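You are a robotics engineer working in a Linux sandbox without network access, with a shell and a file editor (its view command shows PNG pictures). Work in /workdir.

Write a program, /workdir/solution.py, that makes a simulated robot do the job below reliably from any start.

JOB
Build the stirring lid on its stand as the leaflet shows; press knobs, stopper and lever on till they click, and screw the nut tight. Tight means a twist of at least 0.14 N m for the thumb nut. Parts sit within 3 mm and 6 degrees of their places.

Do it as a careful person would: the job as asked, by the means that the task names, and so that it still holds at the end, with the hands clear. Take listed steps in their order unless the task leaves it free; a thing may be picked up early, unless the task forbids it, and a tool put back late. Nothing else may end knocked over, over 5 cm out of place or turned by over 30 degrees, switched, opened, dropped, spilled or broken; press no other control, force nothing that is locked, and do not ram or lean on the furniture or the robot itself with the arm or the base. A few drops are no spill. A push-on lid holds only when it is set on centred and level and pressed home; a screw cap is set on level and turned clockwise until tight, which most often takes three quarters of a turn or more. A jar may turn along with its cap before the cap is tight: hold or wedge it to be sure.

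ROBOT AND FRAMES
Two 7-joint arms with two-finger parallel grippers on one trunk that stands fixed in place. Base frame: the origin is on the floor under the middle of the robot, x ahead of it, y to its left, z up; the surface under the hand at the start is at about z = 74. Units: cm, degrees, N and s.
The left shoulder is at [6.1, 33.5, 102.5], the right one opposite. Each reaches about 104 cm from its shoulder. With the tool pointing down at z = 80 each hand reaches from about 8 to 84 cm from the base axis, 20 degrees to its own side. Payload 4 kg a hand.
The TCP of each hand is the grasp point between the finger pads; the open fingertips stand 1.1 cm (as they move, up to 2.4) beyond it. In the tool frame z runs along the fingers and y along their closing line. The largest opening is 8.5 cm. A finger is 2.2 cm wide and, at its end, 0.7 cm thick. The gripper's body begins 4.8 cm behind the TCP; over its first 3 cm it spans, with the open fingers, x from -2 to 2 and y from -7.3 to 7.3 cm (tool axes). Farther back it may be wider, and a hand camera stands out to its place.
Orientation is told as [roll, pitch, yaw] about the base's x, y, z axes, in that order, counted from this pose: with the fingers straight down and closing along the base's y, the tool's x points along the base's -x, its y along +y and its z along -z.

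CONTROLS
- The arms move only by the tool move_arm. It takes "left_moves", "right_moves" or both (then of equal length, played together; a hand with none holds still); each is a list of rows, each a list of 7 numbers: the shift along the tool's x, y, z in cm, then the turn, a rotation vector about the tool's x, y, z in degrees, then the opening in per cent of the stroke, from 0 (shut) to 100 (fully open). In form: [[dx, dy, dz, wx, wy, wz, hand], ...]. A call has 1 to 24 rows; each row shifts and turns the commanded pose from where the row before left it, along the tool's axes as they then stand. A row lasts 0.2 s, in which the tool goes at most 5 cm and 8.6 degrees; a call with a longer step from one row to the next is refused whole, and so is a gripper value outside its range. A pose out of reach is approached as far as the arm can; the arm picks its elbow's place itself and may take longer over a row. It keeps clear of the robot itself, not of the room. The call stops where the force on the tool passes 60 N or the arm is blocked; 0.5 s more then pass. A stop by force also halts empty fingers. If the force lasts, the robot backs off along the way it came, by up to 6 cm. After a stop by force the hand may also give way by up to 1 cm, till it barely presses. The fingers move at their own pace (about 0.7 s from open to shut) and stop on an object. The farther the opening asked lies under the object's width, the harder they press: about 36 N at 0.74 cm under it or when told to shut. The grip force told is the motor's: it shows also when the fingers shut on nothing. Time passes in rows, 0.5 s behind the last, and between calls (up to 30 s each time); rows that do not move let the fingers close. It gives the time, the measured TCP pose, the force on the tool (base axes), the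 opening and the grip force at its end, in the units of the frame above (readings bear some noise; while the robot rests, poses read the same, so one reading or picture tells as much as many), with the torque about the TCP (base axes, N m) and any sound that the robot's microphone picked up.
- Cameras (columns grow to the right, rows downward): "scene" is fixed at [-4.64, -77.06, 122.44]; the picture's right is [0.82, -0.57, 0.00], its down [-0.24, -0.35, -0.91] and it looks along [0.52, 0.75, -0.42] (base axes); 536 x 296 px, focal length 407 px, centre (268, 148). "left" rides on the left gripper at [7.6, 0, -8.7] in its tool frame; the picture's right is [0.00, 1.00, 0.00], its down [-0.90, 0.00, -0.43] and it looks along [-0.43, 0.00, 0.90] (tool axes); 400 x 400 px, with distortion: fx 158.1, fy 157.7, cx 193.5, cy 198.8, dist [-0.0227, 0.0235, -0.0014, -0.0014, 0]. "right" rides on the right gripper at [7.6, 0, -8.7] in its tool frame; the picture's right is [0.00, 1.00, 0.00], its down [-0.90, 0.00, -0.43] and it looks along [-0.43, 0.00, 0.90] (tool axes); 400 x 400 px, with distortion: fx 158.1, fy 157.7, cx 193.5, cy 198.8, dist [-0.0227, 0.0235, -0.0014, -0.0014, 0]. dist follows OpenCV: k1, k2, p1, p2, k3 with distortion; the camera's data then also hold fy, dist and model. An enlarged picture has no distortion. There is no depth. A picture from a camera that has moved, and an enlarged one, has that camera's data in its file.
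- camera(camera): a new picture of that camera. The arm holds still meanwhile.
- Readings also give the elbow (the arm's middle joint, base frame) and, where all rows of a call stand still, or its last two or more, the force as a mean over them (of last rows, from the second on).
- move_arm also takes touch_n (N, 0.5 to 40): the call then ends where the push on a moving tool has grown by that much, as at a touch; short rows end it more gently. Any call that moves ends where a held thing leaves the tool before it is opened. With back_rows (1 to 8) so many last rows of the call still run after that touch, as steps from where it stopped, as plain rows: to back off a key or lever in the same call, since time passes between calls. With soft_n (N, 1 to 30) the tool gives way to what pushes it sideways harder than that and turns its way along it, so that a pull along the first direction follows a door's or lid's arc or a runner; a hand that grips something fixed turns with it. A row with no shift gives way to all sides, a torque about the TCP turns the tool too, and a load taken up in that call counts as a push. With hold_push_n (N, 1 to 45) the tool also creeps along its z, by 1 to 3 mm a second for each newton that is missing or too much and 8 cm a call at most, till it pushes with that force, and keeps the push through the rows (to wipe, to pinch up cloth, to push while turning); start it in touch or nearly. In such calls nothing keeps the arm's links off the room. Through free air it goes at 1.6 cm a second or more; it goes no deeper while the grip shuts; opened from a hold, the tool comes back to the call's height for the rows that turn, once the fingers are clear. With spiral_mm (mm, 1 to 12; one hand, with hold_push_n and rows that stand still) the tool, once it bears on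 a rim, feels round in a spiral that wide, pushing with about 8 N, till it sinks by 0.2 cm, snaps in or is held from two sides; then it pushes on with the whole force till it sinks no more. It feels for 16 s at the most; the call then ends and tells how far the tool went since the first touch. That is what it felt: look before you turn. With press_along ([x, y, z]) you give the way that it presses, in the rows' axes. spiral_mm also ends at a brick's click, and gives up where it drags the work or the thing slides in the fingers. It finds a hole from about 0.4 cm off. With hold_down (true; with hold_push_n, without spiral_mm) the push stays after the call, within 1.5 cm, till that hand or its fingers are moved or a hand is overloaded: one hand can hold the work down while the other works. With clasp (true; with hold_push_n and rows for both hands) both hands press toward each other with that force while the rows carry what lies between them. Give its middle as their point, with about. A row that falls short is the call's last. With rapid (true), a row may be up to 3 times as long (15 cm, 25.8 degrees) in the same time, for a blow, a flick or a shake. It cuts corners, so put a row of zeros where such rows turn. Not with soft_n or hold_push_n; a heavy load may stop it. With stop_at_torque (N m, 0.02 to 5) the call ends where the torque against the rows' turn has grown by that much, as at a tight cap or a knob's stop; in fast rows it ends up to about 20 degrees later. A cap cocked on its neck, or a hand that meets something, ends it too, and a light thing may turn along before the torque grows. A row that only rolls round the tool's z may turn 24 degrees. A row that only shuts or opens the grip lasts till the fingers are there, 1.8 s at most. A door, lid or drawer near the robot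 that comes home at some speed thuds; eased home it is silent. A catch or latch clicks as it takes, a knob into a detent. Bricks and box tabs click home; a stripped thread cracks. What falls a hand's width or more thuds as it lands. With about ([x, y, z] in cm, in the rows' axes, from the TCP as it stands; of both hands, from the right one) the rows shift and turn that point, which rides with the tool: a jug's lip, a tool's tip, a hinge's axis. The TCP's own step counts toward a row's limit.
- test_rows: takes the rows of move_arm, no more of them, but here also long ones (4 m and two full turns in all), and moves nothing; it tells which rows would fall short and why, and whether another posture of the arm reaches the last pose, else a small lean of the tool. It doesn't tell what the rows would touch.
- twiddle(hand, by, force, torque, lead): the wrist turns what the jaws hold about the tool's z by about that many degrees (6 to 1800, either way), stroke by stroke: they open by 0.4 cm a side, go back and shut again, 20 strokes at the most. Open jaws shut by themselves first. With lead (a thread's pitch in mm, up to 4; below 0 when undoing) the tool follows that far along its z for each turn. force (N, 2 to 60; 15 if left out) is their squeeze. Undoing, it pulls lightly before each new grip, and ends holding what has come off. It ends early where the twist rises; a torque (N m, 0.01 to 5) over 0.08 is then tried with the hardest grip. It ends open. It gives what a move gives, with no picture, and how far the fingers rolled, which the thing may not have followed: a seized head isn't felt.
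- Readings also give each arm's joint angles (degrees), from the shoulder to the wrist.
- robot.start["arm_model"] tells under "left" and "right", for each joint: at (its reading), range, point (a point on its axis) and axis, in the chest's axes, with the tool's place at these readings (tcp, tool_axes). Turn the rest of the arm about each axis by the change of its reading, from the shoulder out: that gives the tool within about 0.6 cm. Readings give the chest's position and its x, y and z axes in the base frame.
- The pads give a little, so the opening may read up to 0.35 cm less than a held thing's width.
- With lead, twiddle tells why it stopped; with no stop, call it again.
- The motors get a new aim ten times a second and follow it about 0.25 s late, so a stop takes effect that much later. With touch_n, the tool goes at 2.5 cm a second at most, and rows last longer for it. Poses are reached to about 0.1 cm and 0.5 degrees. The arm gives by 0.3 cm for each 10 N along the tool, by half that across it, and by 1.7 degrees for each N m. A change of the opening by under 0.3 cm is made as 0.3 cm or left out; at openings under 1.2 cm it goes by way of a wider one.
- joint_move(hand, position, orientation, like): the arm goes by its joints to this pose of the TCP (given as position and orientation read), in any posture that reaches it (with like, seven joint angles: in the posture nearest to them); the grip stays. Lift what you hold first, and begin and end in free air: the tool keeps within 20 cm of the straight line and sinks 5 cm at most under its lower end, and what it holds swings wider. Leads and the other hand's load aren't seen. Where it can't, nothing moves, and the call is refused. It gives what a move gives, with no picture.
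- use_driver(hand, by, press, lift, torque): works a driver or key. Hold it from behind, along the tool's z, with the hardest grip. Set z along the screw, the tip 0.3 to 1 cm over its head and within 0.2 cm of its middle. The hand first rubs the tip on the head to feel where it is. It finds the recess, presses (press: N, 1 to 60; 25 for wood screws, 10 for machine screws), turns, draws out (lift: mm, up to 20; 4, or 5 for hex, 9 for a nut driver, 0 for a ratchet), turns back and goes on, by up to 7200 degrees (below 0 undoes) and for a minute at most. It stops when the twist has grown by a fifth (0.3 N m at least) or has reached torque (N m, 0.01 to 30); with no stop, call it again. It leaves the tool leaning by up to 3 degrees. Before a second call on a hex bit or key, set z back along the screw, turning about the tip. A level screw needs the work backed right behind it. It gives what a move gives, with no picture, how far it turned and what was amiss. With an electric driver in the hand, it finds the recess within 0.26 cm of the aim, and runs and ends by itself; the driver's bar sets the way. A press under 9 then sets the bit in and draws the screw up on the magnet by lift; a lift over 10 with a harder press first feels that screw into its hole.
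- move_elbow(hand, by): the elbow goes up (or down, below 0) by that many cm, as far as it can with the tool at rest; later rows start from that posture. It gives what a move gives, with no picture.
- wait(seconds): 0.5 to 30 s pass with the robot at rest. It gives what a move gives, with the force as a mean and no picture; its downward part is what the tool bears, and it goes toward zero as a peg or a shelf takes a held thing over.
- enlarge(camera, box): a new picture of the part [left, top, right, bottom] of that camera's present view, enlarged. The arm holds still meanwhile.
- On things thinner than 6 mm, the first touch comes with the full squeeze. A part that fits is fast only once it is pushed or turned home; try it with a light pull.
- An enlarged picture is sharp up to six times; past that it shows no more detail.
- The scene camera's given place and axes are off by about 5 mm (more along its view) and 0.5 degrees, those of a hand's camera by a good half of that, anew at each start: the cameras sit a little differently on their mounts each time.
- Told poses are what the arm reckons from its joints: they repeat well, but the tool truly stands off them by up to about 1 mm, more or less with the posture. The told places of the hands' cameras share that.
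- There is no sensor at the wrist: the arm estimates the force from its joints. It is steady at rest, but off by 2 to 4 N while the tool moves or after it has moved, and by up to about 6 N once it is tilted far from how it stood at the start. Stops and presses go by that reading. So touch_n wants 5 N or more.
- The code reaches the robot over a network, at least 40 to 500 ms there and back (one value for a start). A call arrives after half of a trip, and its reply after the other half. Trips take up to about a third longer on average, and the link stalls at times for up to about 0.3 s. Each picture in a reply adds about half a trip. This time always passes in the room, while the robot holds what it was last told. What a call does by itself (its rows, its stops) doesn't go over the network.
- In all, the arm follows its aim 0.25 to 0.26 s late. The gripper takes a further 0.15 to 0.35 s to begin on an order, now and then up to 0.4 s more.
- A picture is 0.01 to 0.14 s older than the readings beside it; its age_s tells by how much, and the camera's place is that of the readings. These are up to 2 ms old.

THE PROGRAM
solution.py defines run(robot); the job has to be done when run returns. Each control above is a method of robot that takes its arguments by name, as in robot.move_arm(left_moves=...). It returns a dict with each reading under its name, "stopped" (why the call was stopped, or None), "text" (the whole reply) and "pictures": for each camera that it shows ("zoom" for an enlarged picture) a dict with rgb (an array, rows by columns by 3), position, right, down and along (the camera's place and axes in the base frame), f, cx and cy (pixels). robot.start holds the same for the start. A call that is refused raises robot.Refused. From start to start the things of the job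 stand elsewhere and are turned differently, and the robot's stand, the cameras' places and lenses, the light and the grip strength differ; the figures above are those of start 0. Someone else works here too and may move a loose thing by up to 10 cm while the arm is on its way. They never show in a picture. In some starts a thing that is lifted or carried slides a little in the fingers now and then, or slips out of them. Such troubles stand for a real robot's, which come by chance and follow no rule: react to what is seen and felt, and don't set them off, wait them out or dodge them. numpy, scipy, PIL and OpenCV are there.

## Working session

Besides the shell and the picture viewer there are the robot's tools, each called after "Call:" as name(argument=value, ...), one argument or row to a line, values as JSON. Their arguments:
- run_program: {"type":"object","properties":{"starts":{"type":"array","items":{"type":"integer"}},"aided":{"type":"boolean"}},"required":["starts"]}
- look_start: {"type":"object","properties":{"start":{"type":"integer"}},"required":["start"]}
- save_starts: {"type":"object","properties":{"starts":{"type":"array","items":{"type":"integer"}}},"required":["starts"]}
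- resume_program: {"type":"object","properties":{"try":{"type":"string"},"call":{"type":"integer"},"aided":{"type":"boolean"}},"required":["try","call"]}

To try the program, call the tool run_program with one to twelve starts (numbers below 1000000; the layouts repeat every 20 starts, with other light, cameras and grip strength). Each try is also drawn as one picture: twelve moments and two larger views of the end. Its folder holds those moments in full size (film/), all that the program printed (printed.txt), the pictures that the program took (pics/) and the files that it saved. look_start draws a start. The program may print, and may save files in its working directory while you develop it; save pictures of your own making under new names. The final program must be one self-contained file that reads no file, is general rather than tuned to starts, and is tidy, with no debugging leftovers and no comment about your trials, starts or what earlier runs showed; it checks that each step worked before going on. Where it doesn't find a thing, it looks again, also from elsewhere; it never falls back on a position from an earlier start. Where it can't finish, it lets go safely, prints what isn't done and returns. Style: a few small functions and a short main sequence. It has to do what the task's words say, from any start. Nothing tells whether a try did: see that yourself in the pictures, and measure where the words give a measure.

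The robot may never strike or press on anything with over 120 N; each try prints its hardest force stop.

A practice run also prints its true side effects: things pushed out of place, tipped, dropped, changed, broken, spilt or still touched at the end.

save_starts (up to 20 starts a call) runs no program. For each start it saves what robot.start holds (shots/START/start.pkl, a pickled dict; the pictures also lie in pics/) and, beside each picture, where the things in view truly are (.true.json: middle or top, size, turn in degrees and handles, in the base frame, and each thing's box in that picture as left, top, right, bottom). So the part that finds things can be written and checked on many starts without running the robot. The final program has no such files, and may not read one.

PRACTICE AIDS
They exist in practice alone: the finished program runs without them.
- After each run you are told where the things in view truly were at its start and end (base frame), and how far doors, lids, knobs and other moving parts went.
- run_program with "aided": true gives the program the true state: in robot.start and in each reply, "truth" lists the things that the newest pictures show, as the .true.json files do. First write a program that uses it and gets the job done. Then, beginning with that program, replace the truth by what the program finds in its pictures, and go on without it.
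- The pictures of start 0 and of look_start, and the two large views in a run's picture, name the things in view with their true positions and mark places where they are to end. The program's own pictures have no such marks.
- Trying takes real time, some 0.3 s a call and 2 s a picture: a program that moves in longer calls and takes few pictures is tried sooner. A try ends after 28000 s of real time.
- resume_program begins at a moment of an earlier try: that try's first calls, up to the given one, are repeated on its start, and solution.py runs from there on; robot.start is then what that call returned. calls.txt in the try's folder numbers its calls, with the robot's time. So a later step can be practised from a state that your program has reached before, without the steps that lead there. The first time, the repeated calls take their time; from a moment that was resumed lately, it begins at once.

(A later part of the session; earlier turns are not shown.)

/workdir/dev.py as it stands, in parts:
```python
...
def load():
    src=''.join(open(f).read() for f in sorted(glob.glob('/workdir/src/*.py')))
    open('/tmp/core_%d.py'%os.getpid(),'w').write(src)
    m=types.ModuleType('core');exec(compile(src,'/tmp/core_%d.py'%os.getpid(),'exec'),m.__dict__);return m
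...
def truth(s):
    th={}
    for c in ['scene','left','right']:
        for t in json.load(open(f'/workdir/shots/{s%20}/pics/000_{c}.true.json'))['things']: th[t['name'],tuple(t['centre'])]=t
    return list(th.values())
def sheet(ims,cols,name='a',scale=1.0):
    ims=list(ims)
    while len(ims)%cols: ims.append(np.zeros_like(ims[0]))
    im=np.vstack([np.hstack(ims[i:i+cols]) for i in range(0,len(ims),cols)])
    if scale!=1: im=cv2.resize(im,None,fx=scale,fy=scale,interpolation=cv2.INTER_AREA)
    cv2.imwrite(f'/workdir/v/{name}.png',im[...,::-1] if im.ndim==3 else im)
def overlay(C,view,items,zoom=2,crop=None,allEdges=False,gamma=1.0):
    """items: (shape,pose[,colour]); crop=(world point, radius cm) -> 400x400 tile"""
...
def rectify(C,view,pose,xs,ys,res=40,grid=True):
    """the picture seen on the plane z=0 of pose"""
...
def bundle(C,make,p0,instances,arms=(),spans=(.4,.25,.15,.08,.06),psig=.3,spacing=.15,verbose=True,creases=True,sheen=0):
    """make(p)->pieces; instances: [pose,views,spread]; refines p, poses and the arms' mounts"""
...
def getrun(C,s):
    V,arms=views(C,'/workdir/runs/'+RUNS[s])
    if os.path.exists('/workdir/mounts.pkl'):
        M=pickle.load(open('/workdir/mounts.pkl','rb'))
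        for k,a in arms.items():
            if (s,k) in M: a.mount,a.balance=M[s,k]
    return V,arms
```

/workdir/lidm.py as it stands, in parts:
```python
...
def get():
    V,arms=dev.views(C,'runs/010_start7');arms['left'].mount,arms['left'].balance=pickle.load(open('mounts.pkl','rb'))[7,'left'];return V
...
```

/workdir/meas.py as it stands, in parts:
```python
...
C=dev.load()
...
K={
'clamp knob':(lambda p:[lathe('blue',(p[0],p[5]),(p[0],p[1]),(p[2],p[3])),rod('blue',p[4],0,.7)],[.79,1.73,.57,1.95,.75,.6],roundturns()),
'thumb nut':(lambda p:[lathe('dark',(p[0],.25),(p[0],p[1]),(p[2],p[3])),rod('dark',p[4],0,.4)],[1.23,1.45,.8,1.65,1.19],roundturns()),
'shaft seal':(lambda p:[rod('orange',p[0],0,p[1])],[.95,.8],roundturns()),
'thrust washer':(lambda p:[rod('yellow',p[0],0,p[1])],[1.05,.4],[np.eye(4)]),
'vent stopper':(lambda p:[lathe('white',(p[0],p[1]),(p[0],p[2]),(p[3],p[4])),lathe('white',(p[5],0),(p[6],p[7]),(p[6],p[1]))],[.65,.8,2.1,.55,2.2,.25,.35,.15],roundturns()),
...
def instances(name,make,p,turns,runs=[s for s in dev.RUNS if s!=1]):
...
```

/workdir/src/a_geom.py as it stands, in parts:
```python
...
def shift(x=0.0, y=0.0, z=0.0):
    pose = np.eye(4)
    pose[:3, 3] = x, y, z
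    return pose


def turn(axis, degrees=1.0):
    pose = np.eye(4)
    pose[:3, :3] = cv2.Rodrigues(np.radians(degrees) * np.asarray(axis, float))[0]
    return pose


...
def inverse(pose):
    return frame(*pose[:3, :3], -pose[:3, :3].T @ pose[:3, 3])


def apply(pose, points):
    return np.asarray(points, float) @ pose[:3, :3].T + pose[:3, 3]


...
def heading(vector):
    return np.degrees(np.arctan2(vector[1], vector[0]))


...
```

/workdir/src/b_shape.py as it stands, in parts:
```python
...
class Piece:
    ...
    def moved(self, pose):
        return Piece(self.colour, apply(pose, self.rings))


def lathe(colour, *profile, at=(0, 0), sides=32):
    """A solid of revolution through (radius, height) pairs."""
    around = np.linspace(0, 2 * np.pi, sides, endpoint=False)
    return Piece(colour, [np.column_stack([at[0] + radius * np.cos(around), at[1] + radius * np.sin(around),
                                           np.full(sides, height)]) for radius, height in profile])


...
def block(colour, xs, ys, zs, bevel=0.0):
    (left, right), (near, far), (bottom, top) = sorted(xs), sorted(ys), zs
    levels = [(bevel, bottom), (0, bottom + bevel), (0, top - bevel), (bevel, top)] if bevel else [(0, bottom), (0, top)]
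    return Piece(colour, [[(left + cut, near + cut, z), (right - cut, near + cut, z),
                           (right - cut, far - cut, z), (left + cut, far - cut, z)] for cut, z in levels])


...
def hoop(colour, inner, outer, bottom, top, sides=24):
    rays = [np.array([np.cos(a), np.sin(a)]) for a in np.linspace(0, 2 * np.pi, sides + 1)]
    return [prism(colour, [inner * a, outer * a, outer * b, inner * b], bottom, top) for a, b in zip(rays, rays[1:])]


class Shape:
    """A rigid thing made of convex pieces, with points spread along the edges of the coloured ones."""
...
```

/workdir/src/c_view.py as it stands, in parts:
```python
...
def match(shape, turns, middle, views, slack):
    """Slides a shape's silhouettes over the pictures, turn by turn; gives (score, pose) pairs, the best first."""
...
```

View /workdir/v/a.png

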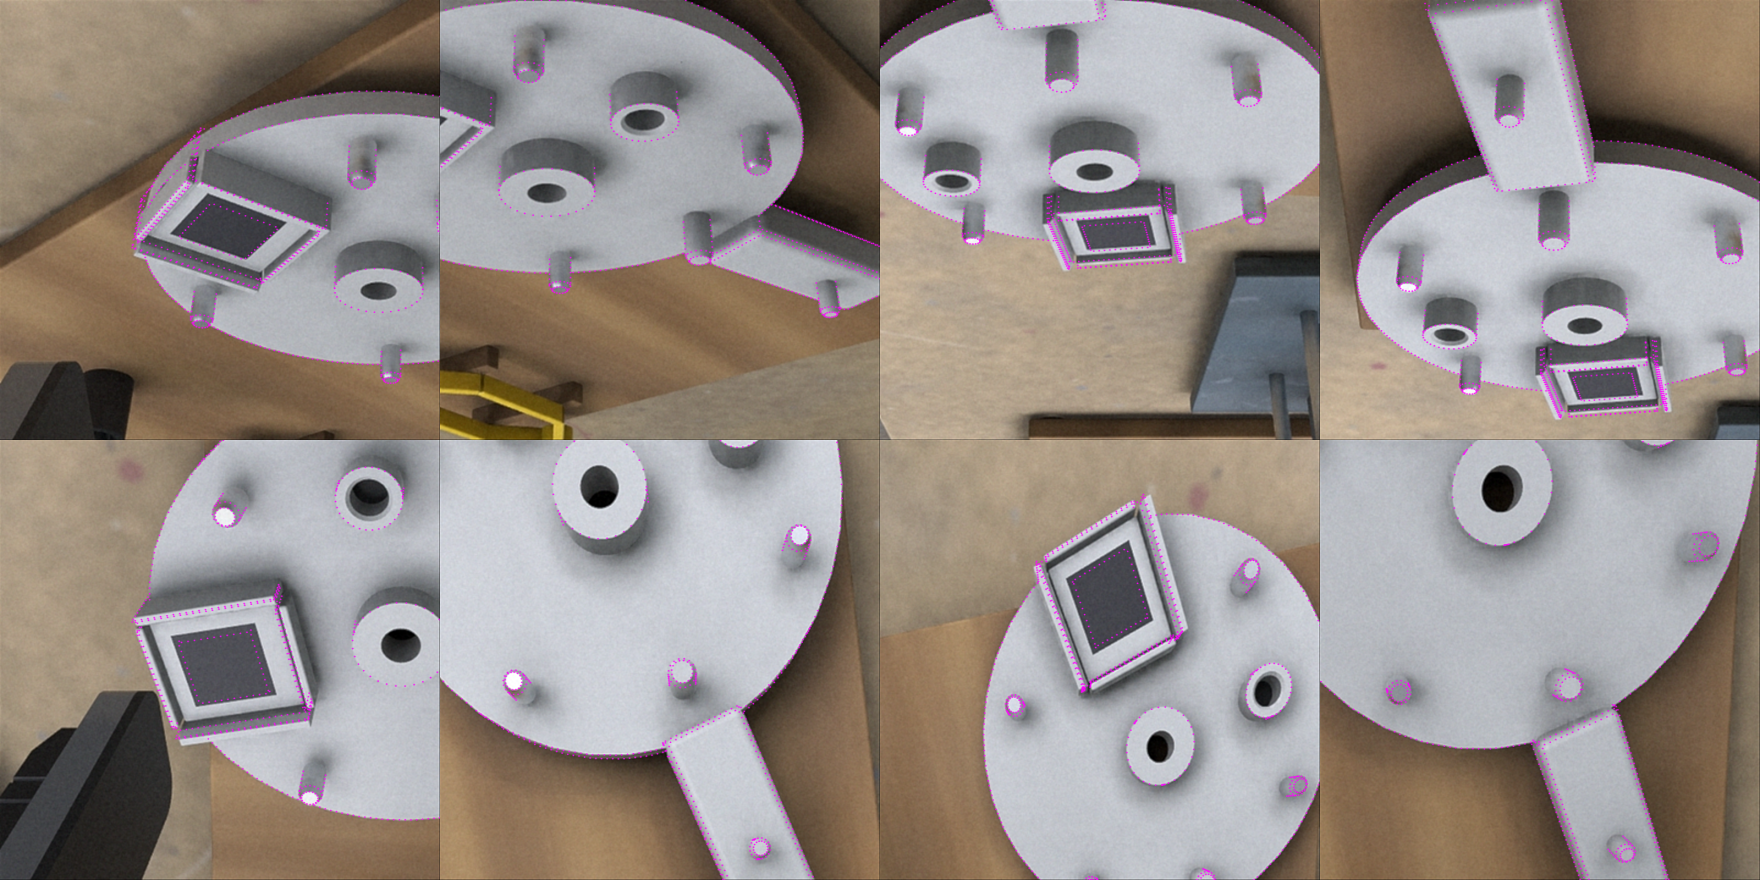

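```bash
cd /workdir && cat > t1.py <<'E'
from lidm import *
V=get()
T=shift(35.2,26.2,75.2)@turn(Z,100)@shift(-2.65)@shift(-.01,.07)@turn(Z,-.27)
ims=[dev.rectify(C,V[i],T@shift(-4.2,0,z),(-2.5,2.5),(-2.5,2.5),80) for i,z in((30,1.9),(12,1.9),(30,2.3),(12,2.3))]
S=shift(47.9,4.02,74)@turn(Z,-90)
def stand(p):
    sr,sz,fx0,fx1,fy0,fy1,fz,tx0,tx1,ty,tz,gy0,gy1,gz,rz0=p
    return hoop('white',5.02,5.75,rz0,8.0)+[rod('slate',sr,0,sz),*[block('slate',(a*fx0,a*fx1),(b*fy0,b*fy1),(0,fz)) for a in(-1,1) for b in(-1,1)],block('slate',(tx0,tx1),(-ty,ty),(0,tz)),
     *[block('yellow',(tx0,tx1),(b*gy0,b*gy1),(tz-.5,gz)) for b in(-1,1)],block('slate',(-7.25,9.75),(-7,7),(0,.8),.06)]
p=[1.0,2.8,2.3,3.3,.35,.8,4.0,6.4,7.6,2,8.1,1.2,1.9,8.9,7.3]
ims+=[dev.overlay(C,v,[(Shape(stand(p)),S)],1,allEdges=True,gamma=.6) for v in V[36:]]
dev.sheet(ims,4,scale=1.1)
for name,make,p in(('thumb lever',lambda p:[rod('red',p[0],0,p[1]),lathe('red',(p[2],2),(p[2],p[3]-.15),(p[2]-.07,p[3]),at=(p[13],0),sides=16),block('red',(.5,p[4]),(-p[5],p[5]),(p[6],p[7]),.06),block('red',(p[8],p[9]),(-p[10],p[10]),(p[11],p[12]),.06)],[.8,2.2,.22,3.0,2.37,.69,1.2,2.1,2.24,5.77,.88,1.84,2.38,0]),
    ('link frame',lambda p:[q.moved(shift(x*p[2])) for x in(-1,1) for q in hoop('yellow',p[8],p[0],0,p[1],12)]+K['link frame'][0](p)[2:],[.66,.675,4.344,2.2,1.9,.37,.655,.41,.33])):
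    I=instances(name,make,p,K[name][2]);dev.bundle(C,make,p,I,spans=(.12,.1,.06,.06))
E
python3 t1.py
```

```text
inliers 0.98 rms 0.72 p [0.802, 2.208, 0.244, 3.003, 2.37, 0.691, 1.218, 2.081, 2.246, 5.769, 0.875, 1.836, 2.372, 0.0]
inliers 0.95 rms 0.66 p [0.671, 0.705, 4.346, 2.202, 1.898, 0.368, 0.682, 0.409, 0.338]
```

View /workdir/v/a.png

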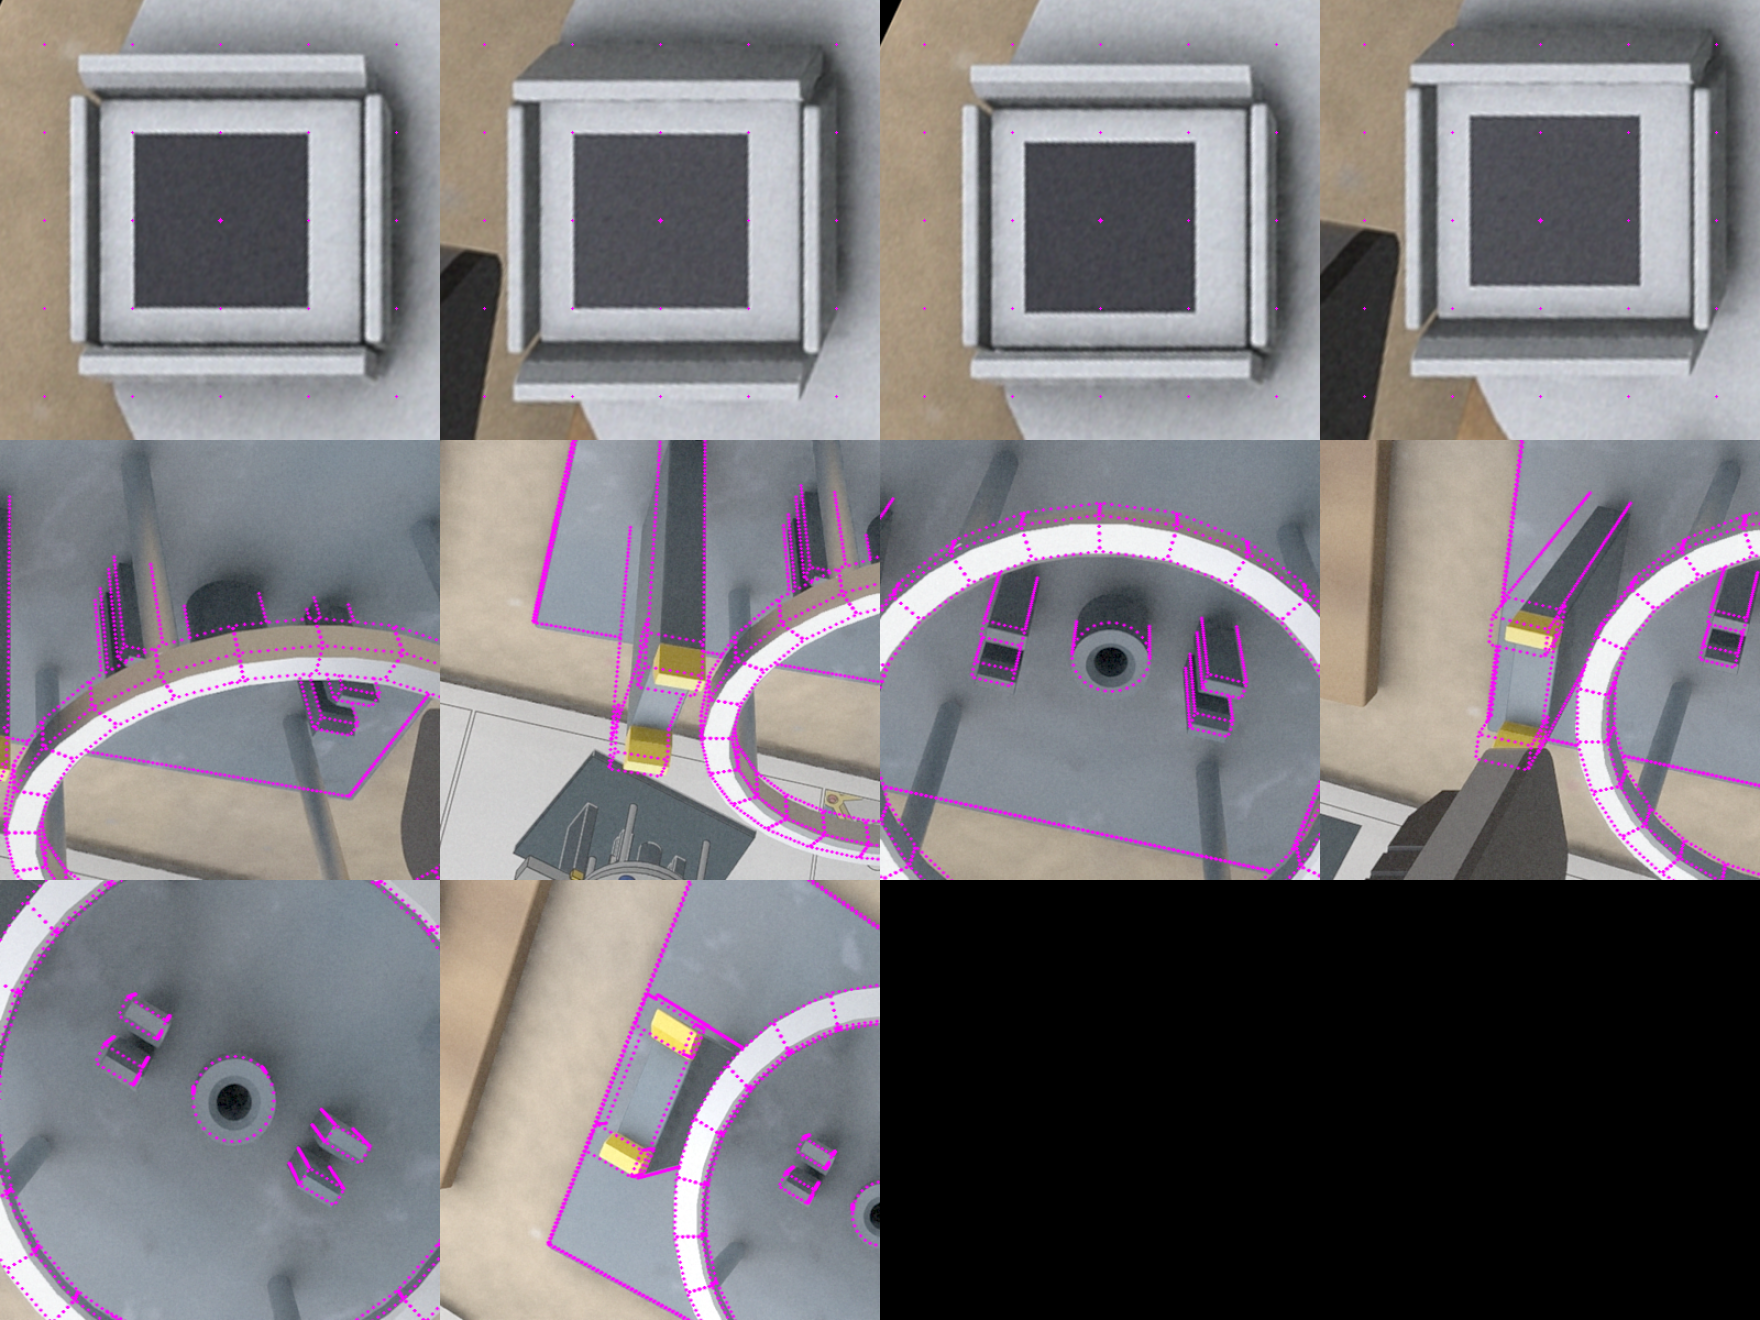

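```bash
cd /workdir && cat > t1.py <<'E'
from meas import *
def board(p): return [block('wood',(-p[0],p[0]),(-p[1],p[1]),(0,p[2]),.05)]
ims=[];IR=[];IL=[];TH=[]
for s in (0,2,4,7,11,13,14,16):
    V,arms=dev.getrun(C,s);th={t['name']:t for t in dev.truth(s)};w=np.array(th['thrust washer']['centre']);TH.append(th)
    IR.append([shift(w[0]-3.5,w[1]-7.8,74),[v for v in V if v.tag=='rightboard'],(1,1,.001,.01,.01,5)])
    vs=[v for v in V if v.tag=='leftboard'];S=Shape(board([11,13,1.2]),.5,False)
    c=np.array([w[0]-3,w[1]+44,74.6]);F=C.match(S,[turn(Z,a) for a in range(-12,13,3)],c,vs,5);T=F[0][1];T[2,3]=74
    IL.append([C.fit(S,T,vs,(1,1,.001,.01,.01,5),reach=1.5)[0],vs,(1,1,.001,.01,.01,5)])
pR=dev.bundle(C,board,[11,11,1.2],IR,spans=(.8,.5,.3,.15,.1),spacing=.5,creases=False,psig=1)
pL=dev.bundle(C,board,[11,13,1.2],IL,spans=(1.5,1,.5,.3,.15,.1),spacing=.5,creases=False,psig=1)
for i,j,th in zip(IR,IL,TH):
    print(C.apply(C.inverse(i[0]),th['thrust washer']['centre'])[:2],'%.1f'%C.heading(i[0][:3,0]),'|',j[0][:2,3]-i[0][:2,3],'%.1f'%C.heading(j[0][:3,0]),*[C.apply(C.inverse(j[0]),th[k]['centre'])[:2] for k in('stirring paddle','link frame')])
def mosaic(I,z,r):
    out=np.array([dev.rectify(C,v,I[0]@shift(0,0,z),(-r,r),(-r,r),24,False) for v in I[1]]).astype(float);w=(out.sum(3,keepdims=True)>0)
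    im=((out*w).sum(0)/np.maximum(w.sum(0),1)).astype('u1')
    for x in range(-12,13,2):
        for y in range(-12,13,2): cv2.circle(im,(int((x+r)*24),int((r-y)*24)),1+(x==0==y),(255,0,255),-1)
    return im
dev.sheet([mosaic(IR[k],1.2,13) for k in(0,3,6)]+[mosaic(IL[k],1.2,13) for k in(0,3,6)],3,scale=.95)
pickle.dump(([i[0] for i in IR],[i[0] for i in IL]),open('boards.pkl','wb'))
E
python3 t1.py
```

```text
inliers 0.98 rms 0.57 p [10.942, 10.939, 1.314]
inliers 0.98 rms 0.46 p [10.261, 11.478, 1.135]
[3.41 7.81] 0.0 | [ 2.77 52.42] 0.3 [ 5.21 -4.94] [5.27 5.86]
[3.55 7.84] -0.1 | [ 4.32 49.78] 10.2 [ 0.79 -9.42] [2.4  1.26]
[3.42 7.71] 0.0 | [ 1.56 48.39] 4.2 [ 5.33 -7.2 ] [5.32 3.53]
[3.43 7.8 ] 0.0 | [ 0.68 49.72] -5.8 [ 5.27 -5.02] [5.28 5.84]
[3.46 7.77] -0.0 | [-0.48 49.37] 4.3 [ 5.28 -5.01] [5.3  5.81]
[3.57 7.82] 0.1 | [-0.82 50.61] -5.9 [ 5.33 -4.96] [5.32 5.8 ]
[3.46 7.83] 0.0 | [ 0.99 50.9 ] 3.5 [ 5.16 -5.  ] [5.23 5.82]
[3.4 7.8] -0.0 | [ 2.4  47.91] -5.2 [ 5.27 -4.95] [5.18 5.88]
```

View /workdir/v/a.png

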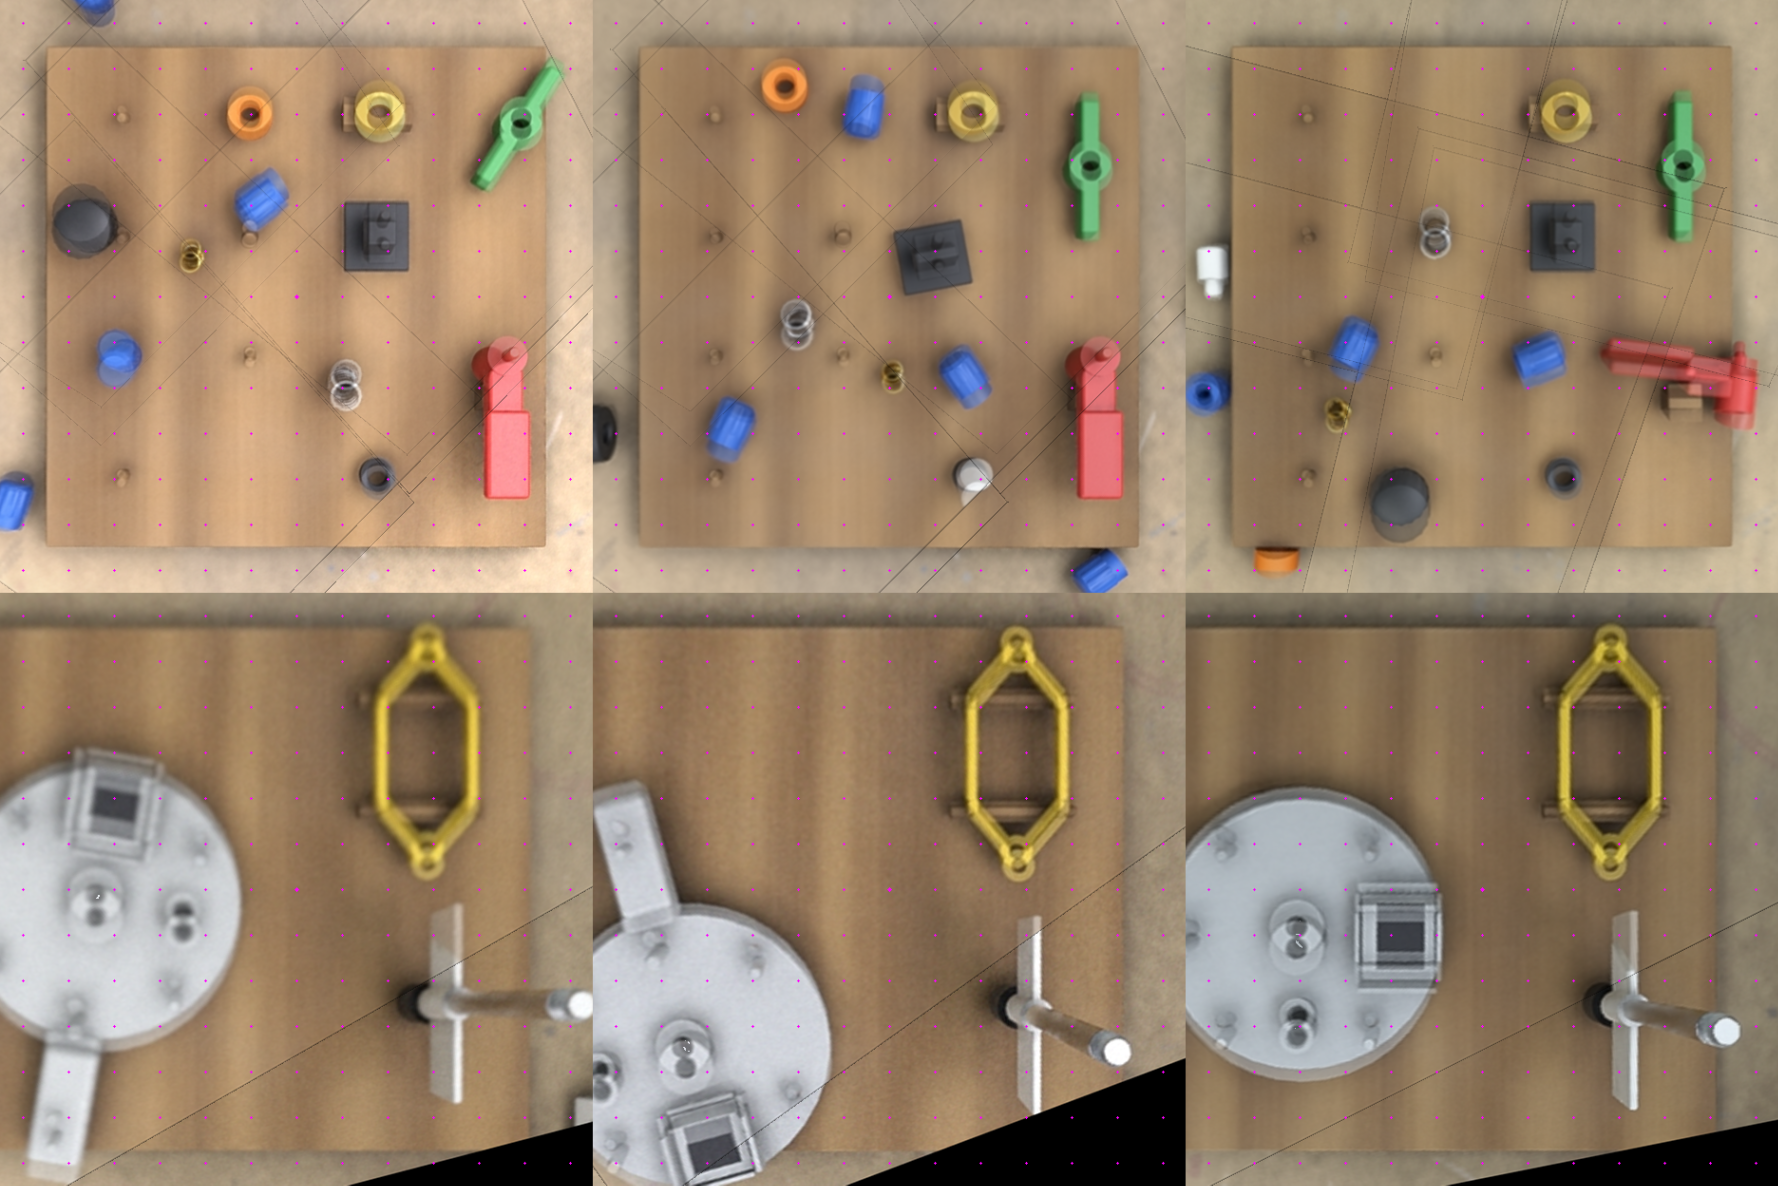

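```bash
cd /workdir && cat > t1.py <<'E'
from meas import *
def board(p): return [block('wood',(-p[0],p[0]),(-p[1],p[1]),(0,1.2),.05)]
def paddle(p): return [block('white',(-p[0],p[0]),(-p[1],p[1]),(p[2],p[3]),.05),rod('white',p[4],p[5],p[6]),lathe('white',(p[7],p[8]),(p[7],13.3),(p[9],p[10])),rod('',.39,0,13),rod('dark',p[11],0,p[12])]
TR,TL=pickle.load(open('boards.pkl','rb'));IL=[];IP=[];TH=[];IR=[]
for k,s in enumerate((0,2,4,7,11,13,14,16)):
    V,arms=dev.getrun(C,s);th={t['name']:t for t in dev.truth(s)};TH.append(th)
    t=th['link frame'];T=shift(*t['centre'][:2],74)@turn(Z,t['yaw']+90)@shift(-5.3-3.2,-5.8)
    IL.append([T,[v for v in V if v.tag=='leftboard'],(1,1,.001,.01,.01,5)])
    t=th['stirring paddle'];IP.append([shift(*t['centre'][:2],75.2)@turn(Z,t['yaw']),[v for v in V if v.tag=='stirring paddle'],(.2,.2,.001,.01,.01,5)])
    IR.append([TR[k],[v for v in V if v.arm.side=='right' and v.tag not in('over','finger','stand','rightboard')],(.1,.1,.001,.01,.01,.1)])
pL=dev.bundle(C,board,[13.5,11.5],IL,spans=(1,.5,.3,.15,.1),spacing=.5,creases=False,psig=1)
for j,th in zip(IL,TH): print('%.1f'%C.heading(j[0][:3,0]),*[C.apply(C.inverse(j[0]),th[k]['centre'])[:2] for k in('stirring paddle','link frame')])
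pP=dev.bundle(C,paddle,[3.6,.2,2.6,5.4,.6,2.4,5.5,.4,12.6,.3,13.5,.8,2],IP,spans=(.4,.3,.2,.15,.1,.06))
def fix(p):
    return [*[rod('wood',p[0],1.2,1.2+p[1],at=(p[2],y*p[3]),sides=16) for y in(-3,-1,1,3)],rod('wood',p[4],1.2,1.2+p[5],at=(p[6],p[3]),sides=16),rod('wood',p[7],1.2,1.2+p[8],at=(p[6],-p[3]),sides=16),
       rod('dark',p[9],1.2,1.2+p[10],at=(p[11],-3*p[3])),block('wood',(p[11]-p[12],p[11]+p[12]),(3*p[3]-p[13],3*p[3]+p[13]),(1.2,1.9)),block('wood',(p[14],p[15]),(p[16],p[17]),(1.2,1.2+p[18]))]
pF=[.22,.8,-7.55,2.6,.35,1.1,-2.0,.22,.8,.75,.8,3.45,1.4,.6,7.9,9.1,-5,-4,1.2]
pF=dev.bundle(C,fix,pF,IR[1:],spans=(.25,.15,.1,.06),spacing=.1)
ims=[dev.overlay(C,IP[k][1][i],[(Shape(paddle(pP)),IP[k][0])],2,allEdges=True) for k,i in((1,0),(3,1))]
F=Shape(fix(pF))
for k,tag in((6,'thumb lever'),(7,'thumb lever'),(0,'short spring'),(0,'long spring'),(0,'thrust washer')):
    ims+=[dev.overlay(C,v,[(F,IR[k][0])],2,allEdges=True) for v in IR[k][1] if v.tag==tag][:2 if k!=0 else 1]
ims.append(dev.overlay(C,IL[3][1][0],[(Shape(board(pL),.5),IL[3][0])],2))
dev.sheet(ims,5,scale=.45)
E
python3 t1.py
```

```text
inliers 0.96 rms 0.54 p [12.673, 11.456]
0.3 [ 7.67 -4.94] [7.72 5.86]
1.5 [ 7.76 -4.9 ] [7.73 5.91]
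4.2 [ 7.76 -4.97] [7.75 5.76]
-5.7 [ 7.71 -5.02] [7.72 5.84]
4.3 [ 7.71 -5.02] [7.73 5.81]
-5.9 [ 7.77 -4.96] [7.76 5.79]
3.5 [ 7.6 -5. ] [7.66 5.82]
-5.2 [ 7.71 -4.96] [7.63 5.88]
inliers 0.95 rms 0.61 p [3.568, 0.143, 2.335, 5.194, 0.598, 2.401, 5.691, 0.394, 12.633, 0.3, 13.505, 0.877, 2.059]
inliers 0.92 rms 0.99 p [0.239, 0.851, -7.535, 2.603, 0.357, 1.212, -2.031, 0.26, 1.065, 0.742, 0.727, 3.464, 1.492, 0.59, 7.772, 9.15, -4.99, -4.021, 1.214]
```

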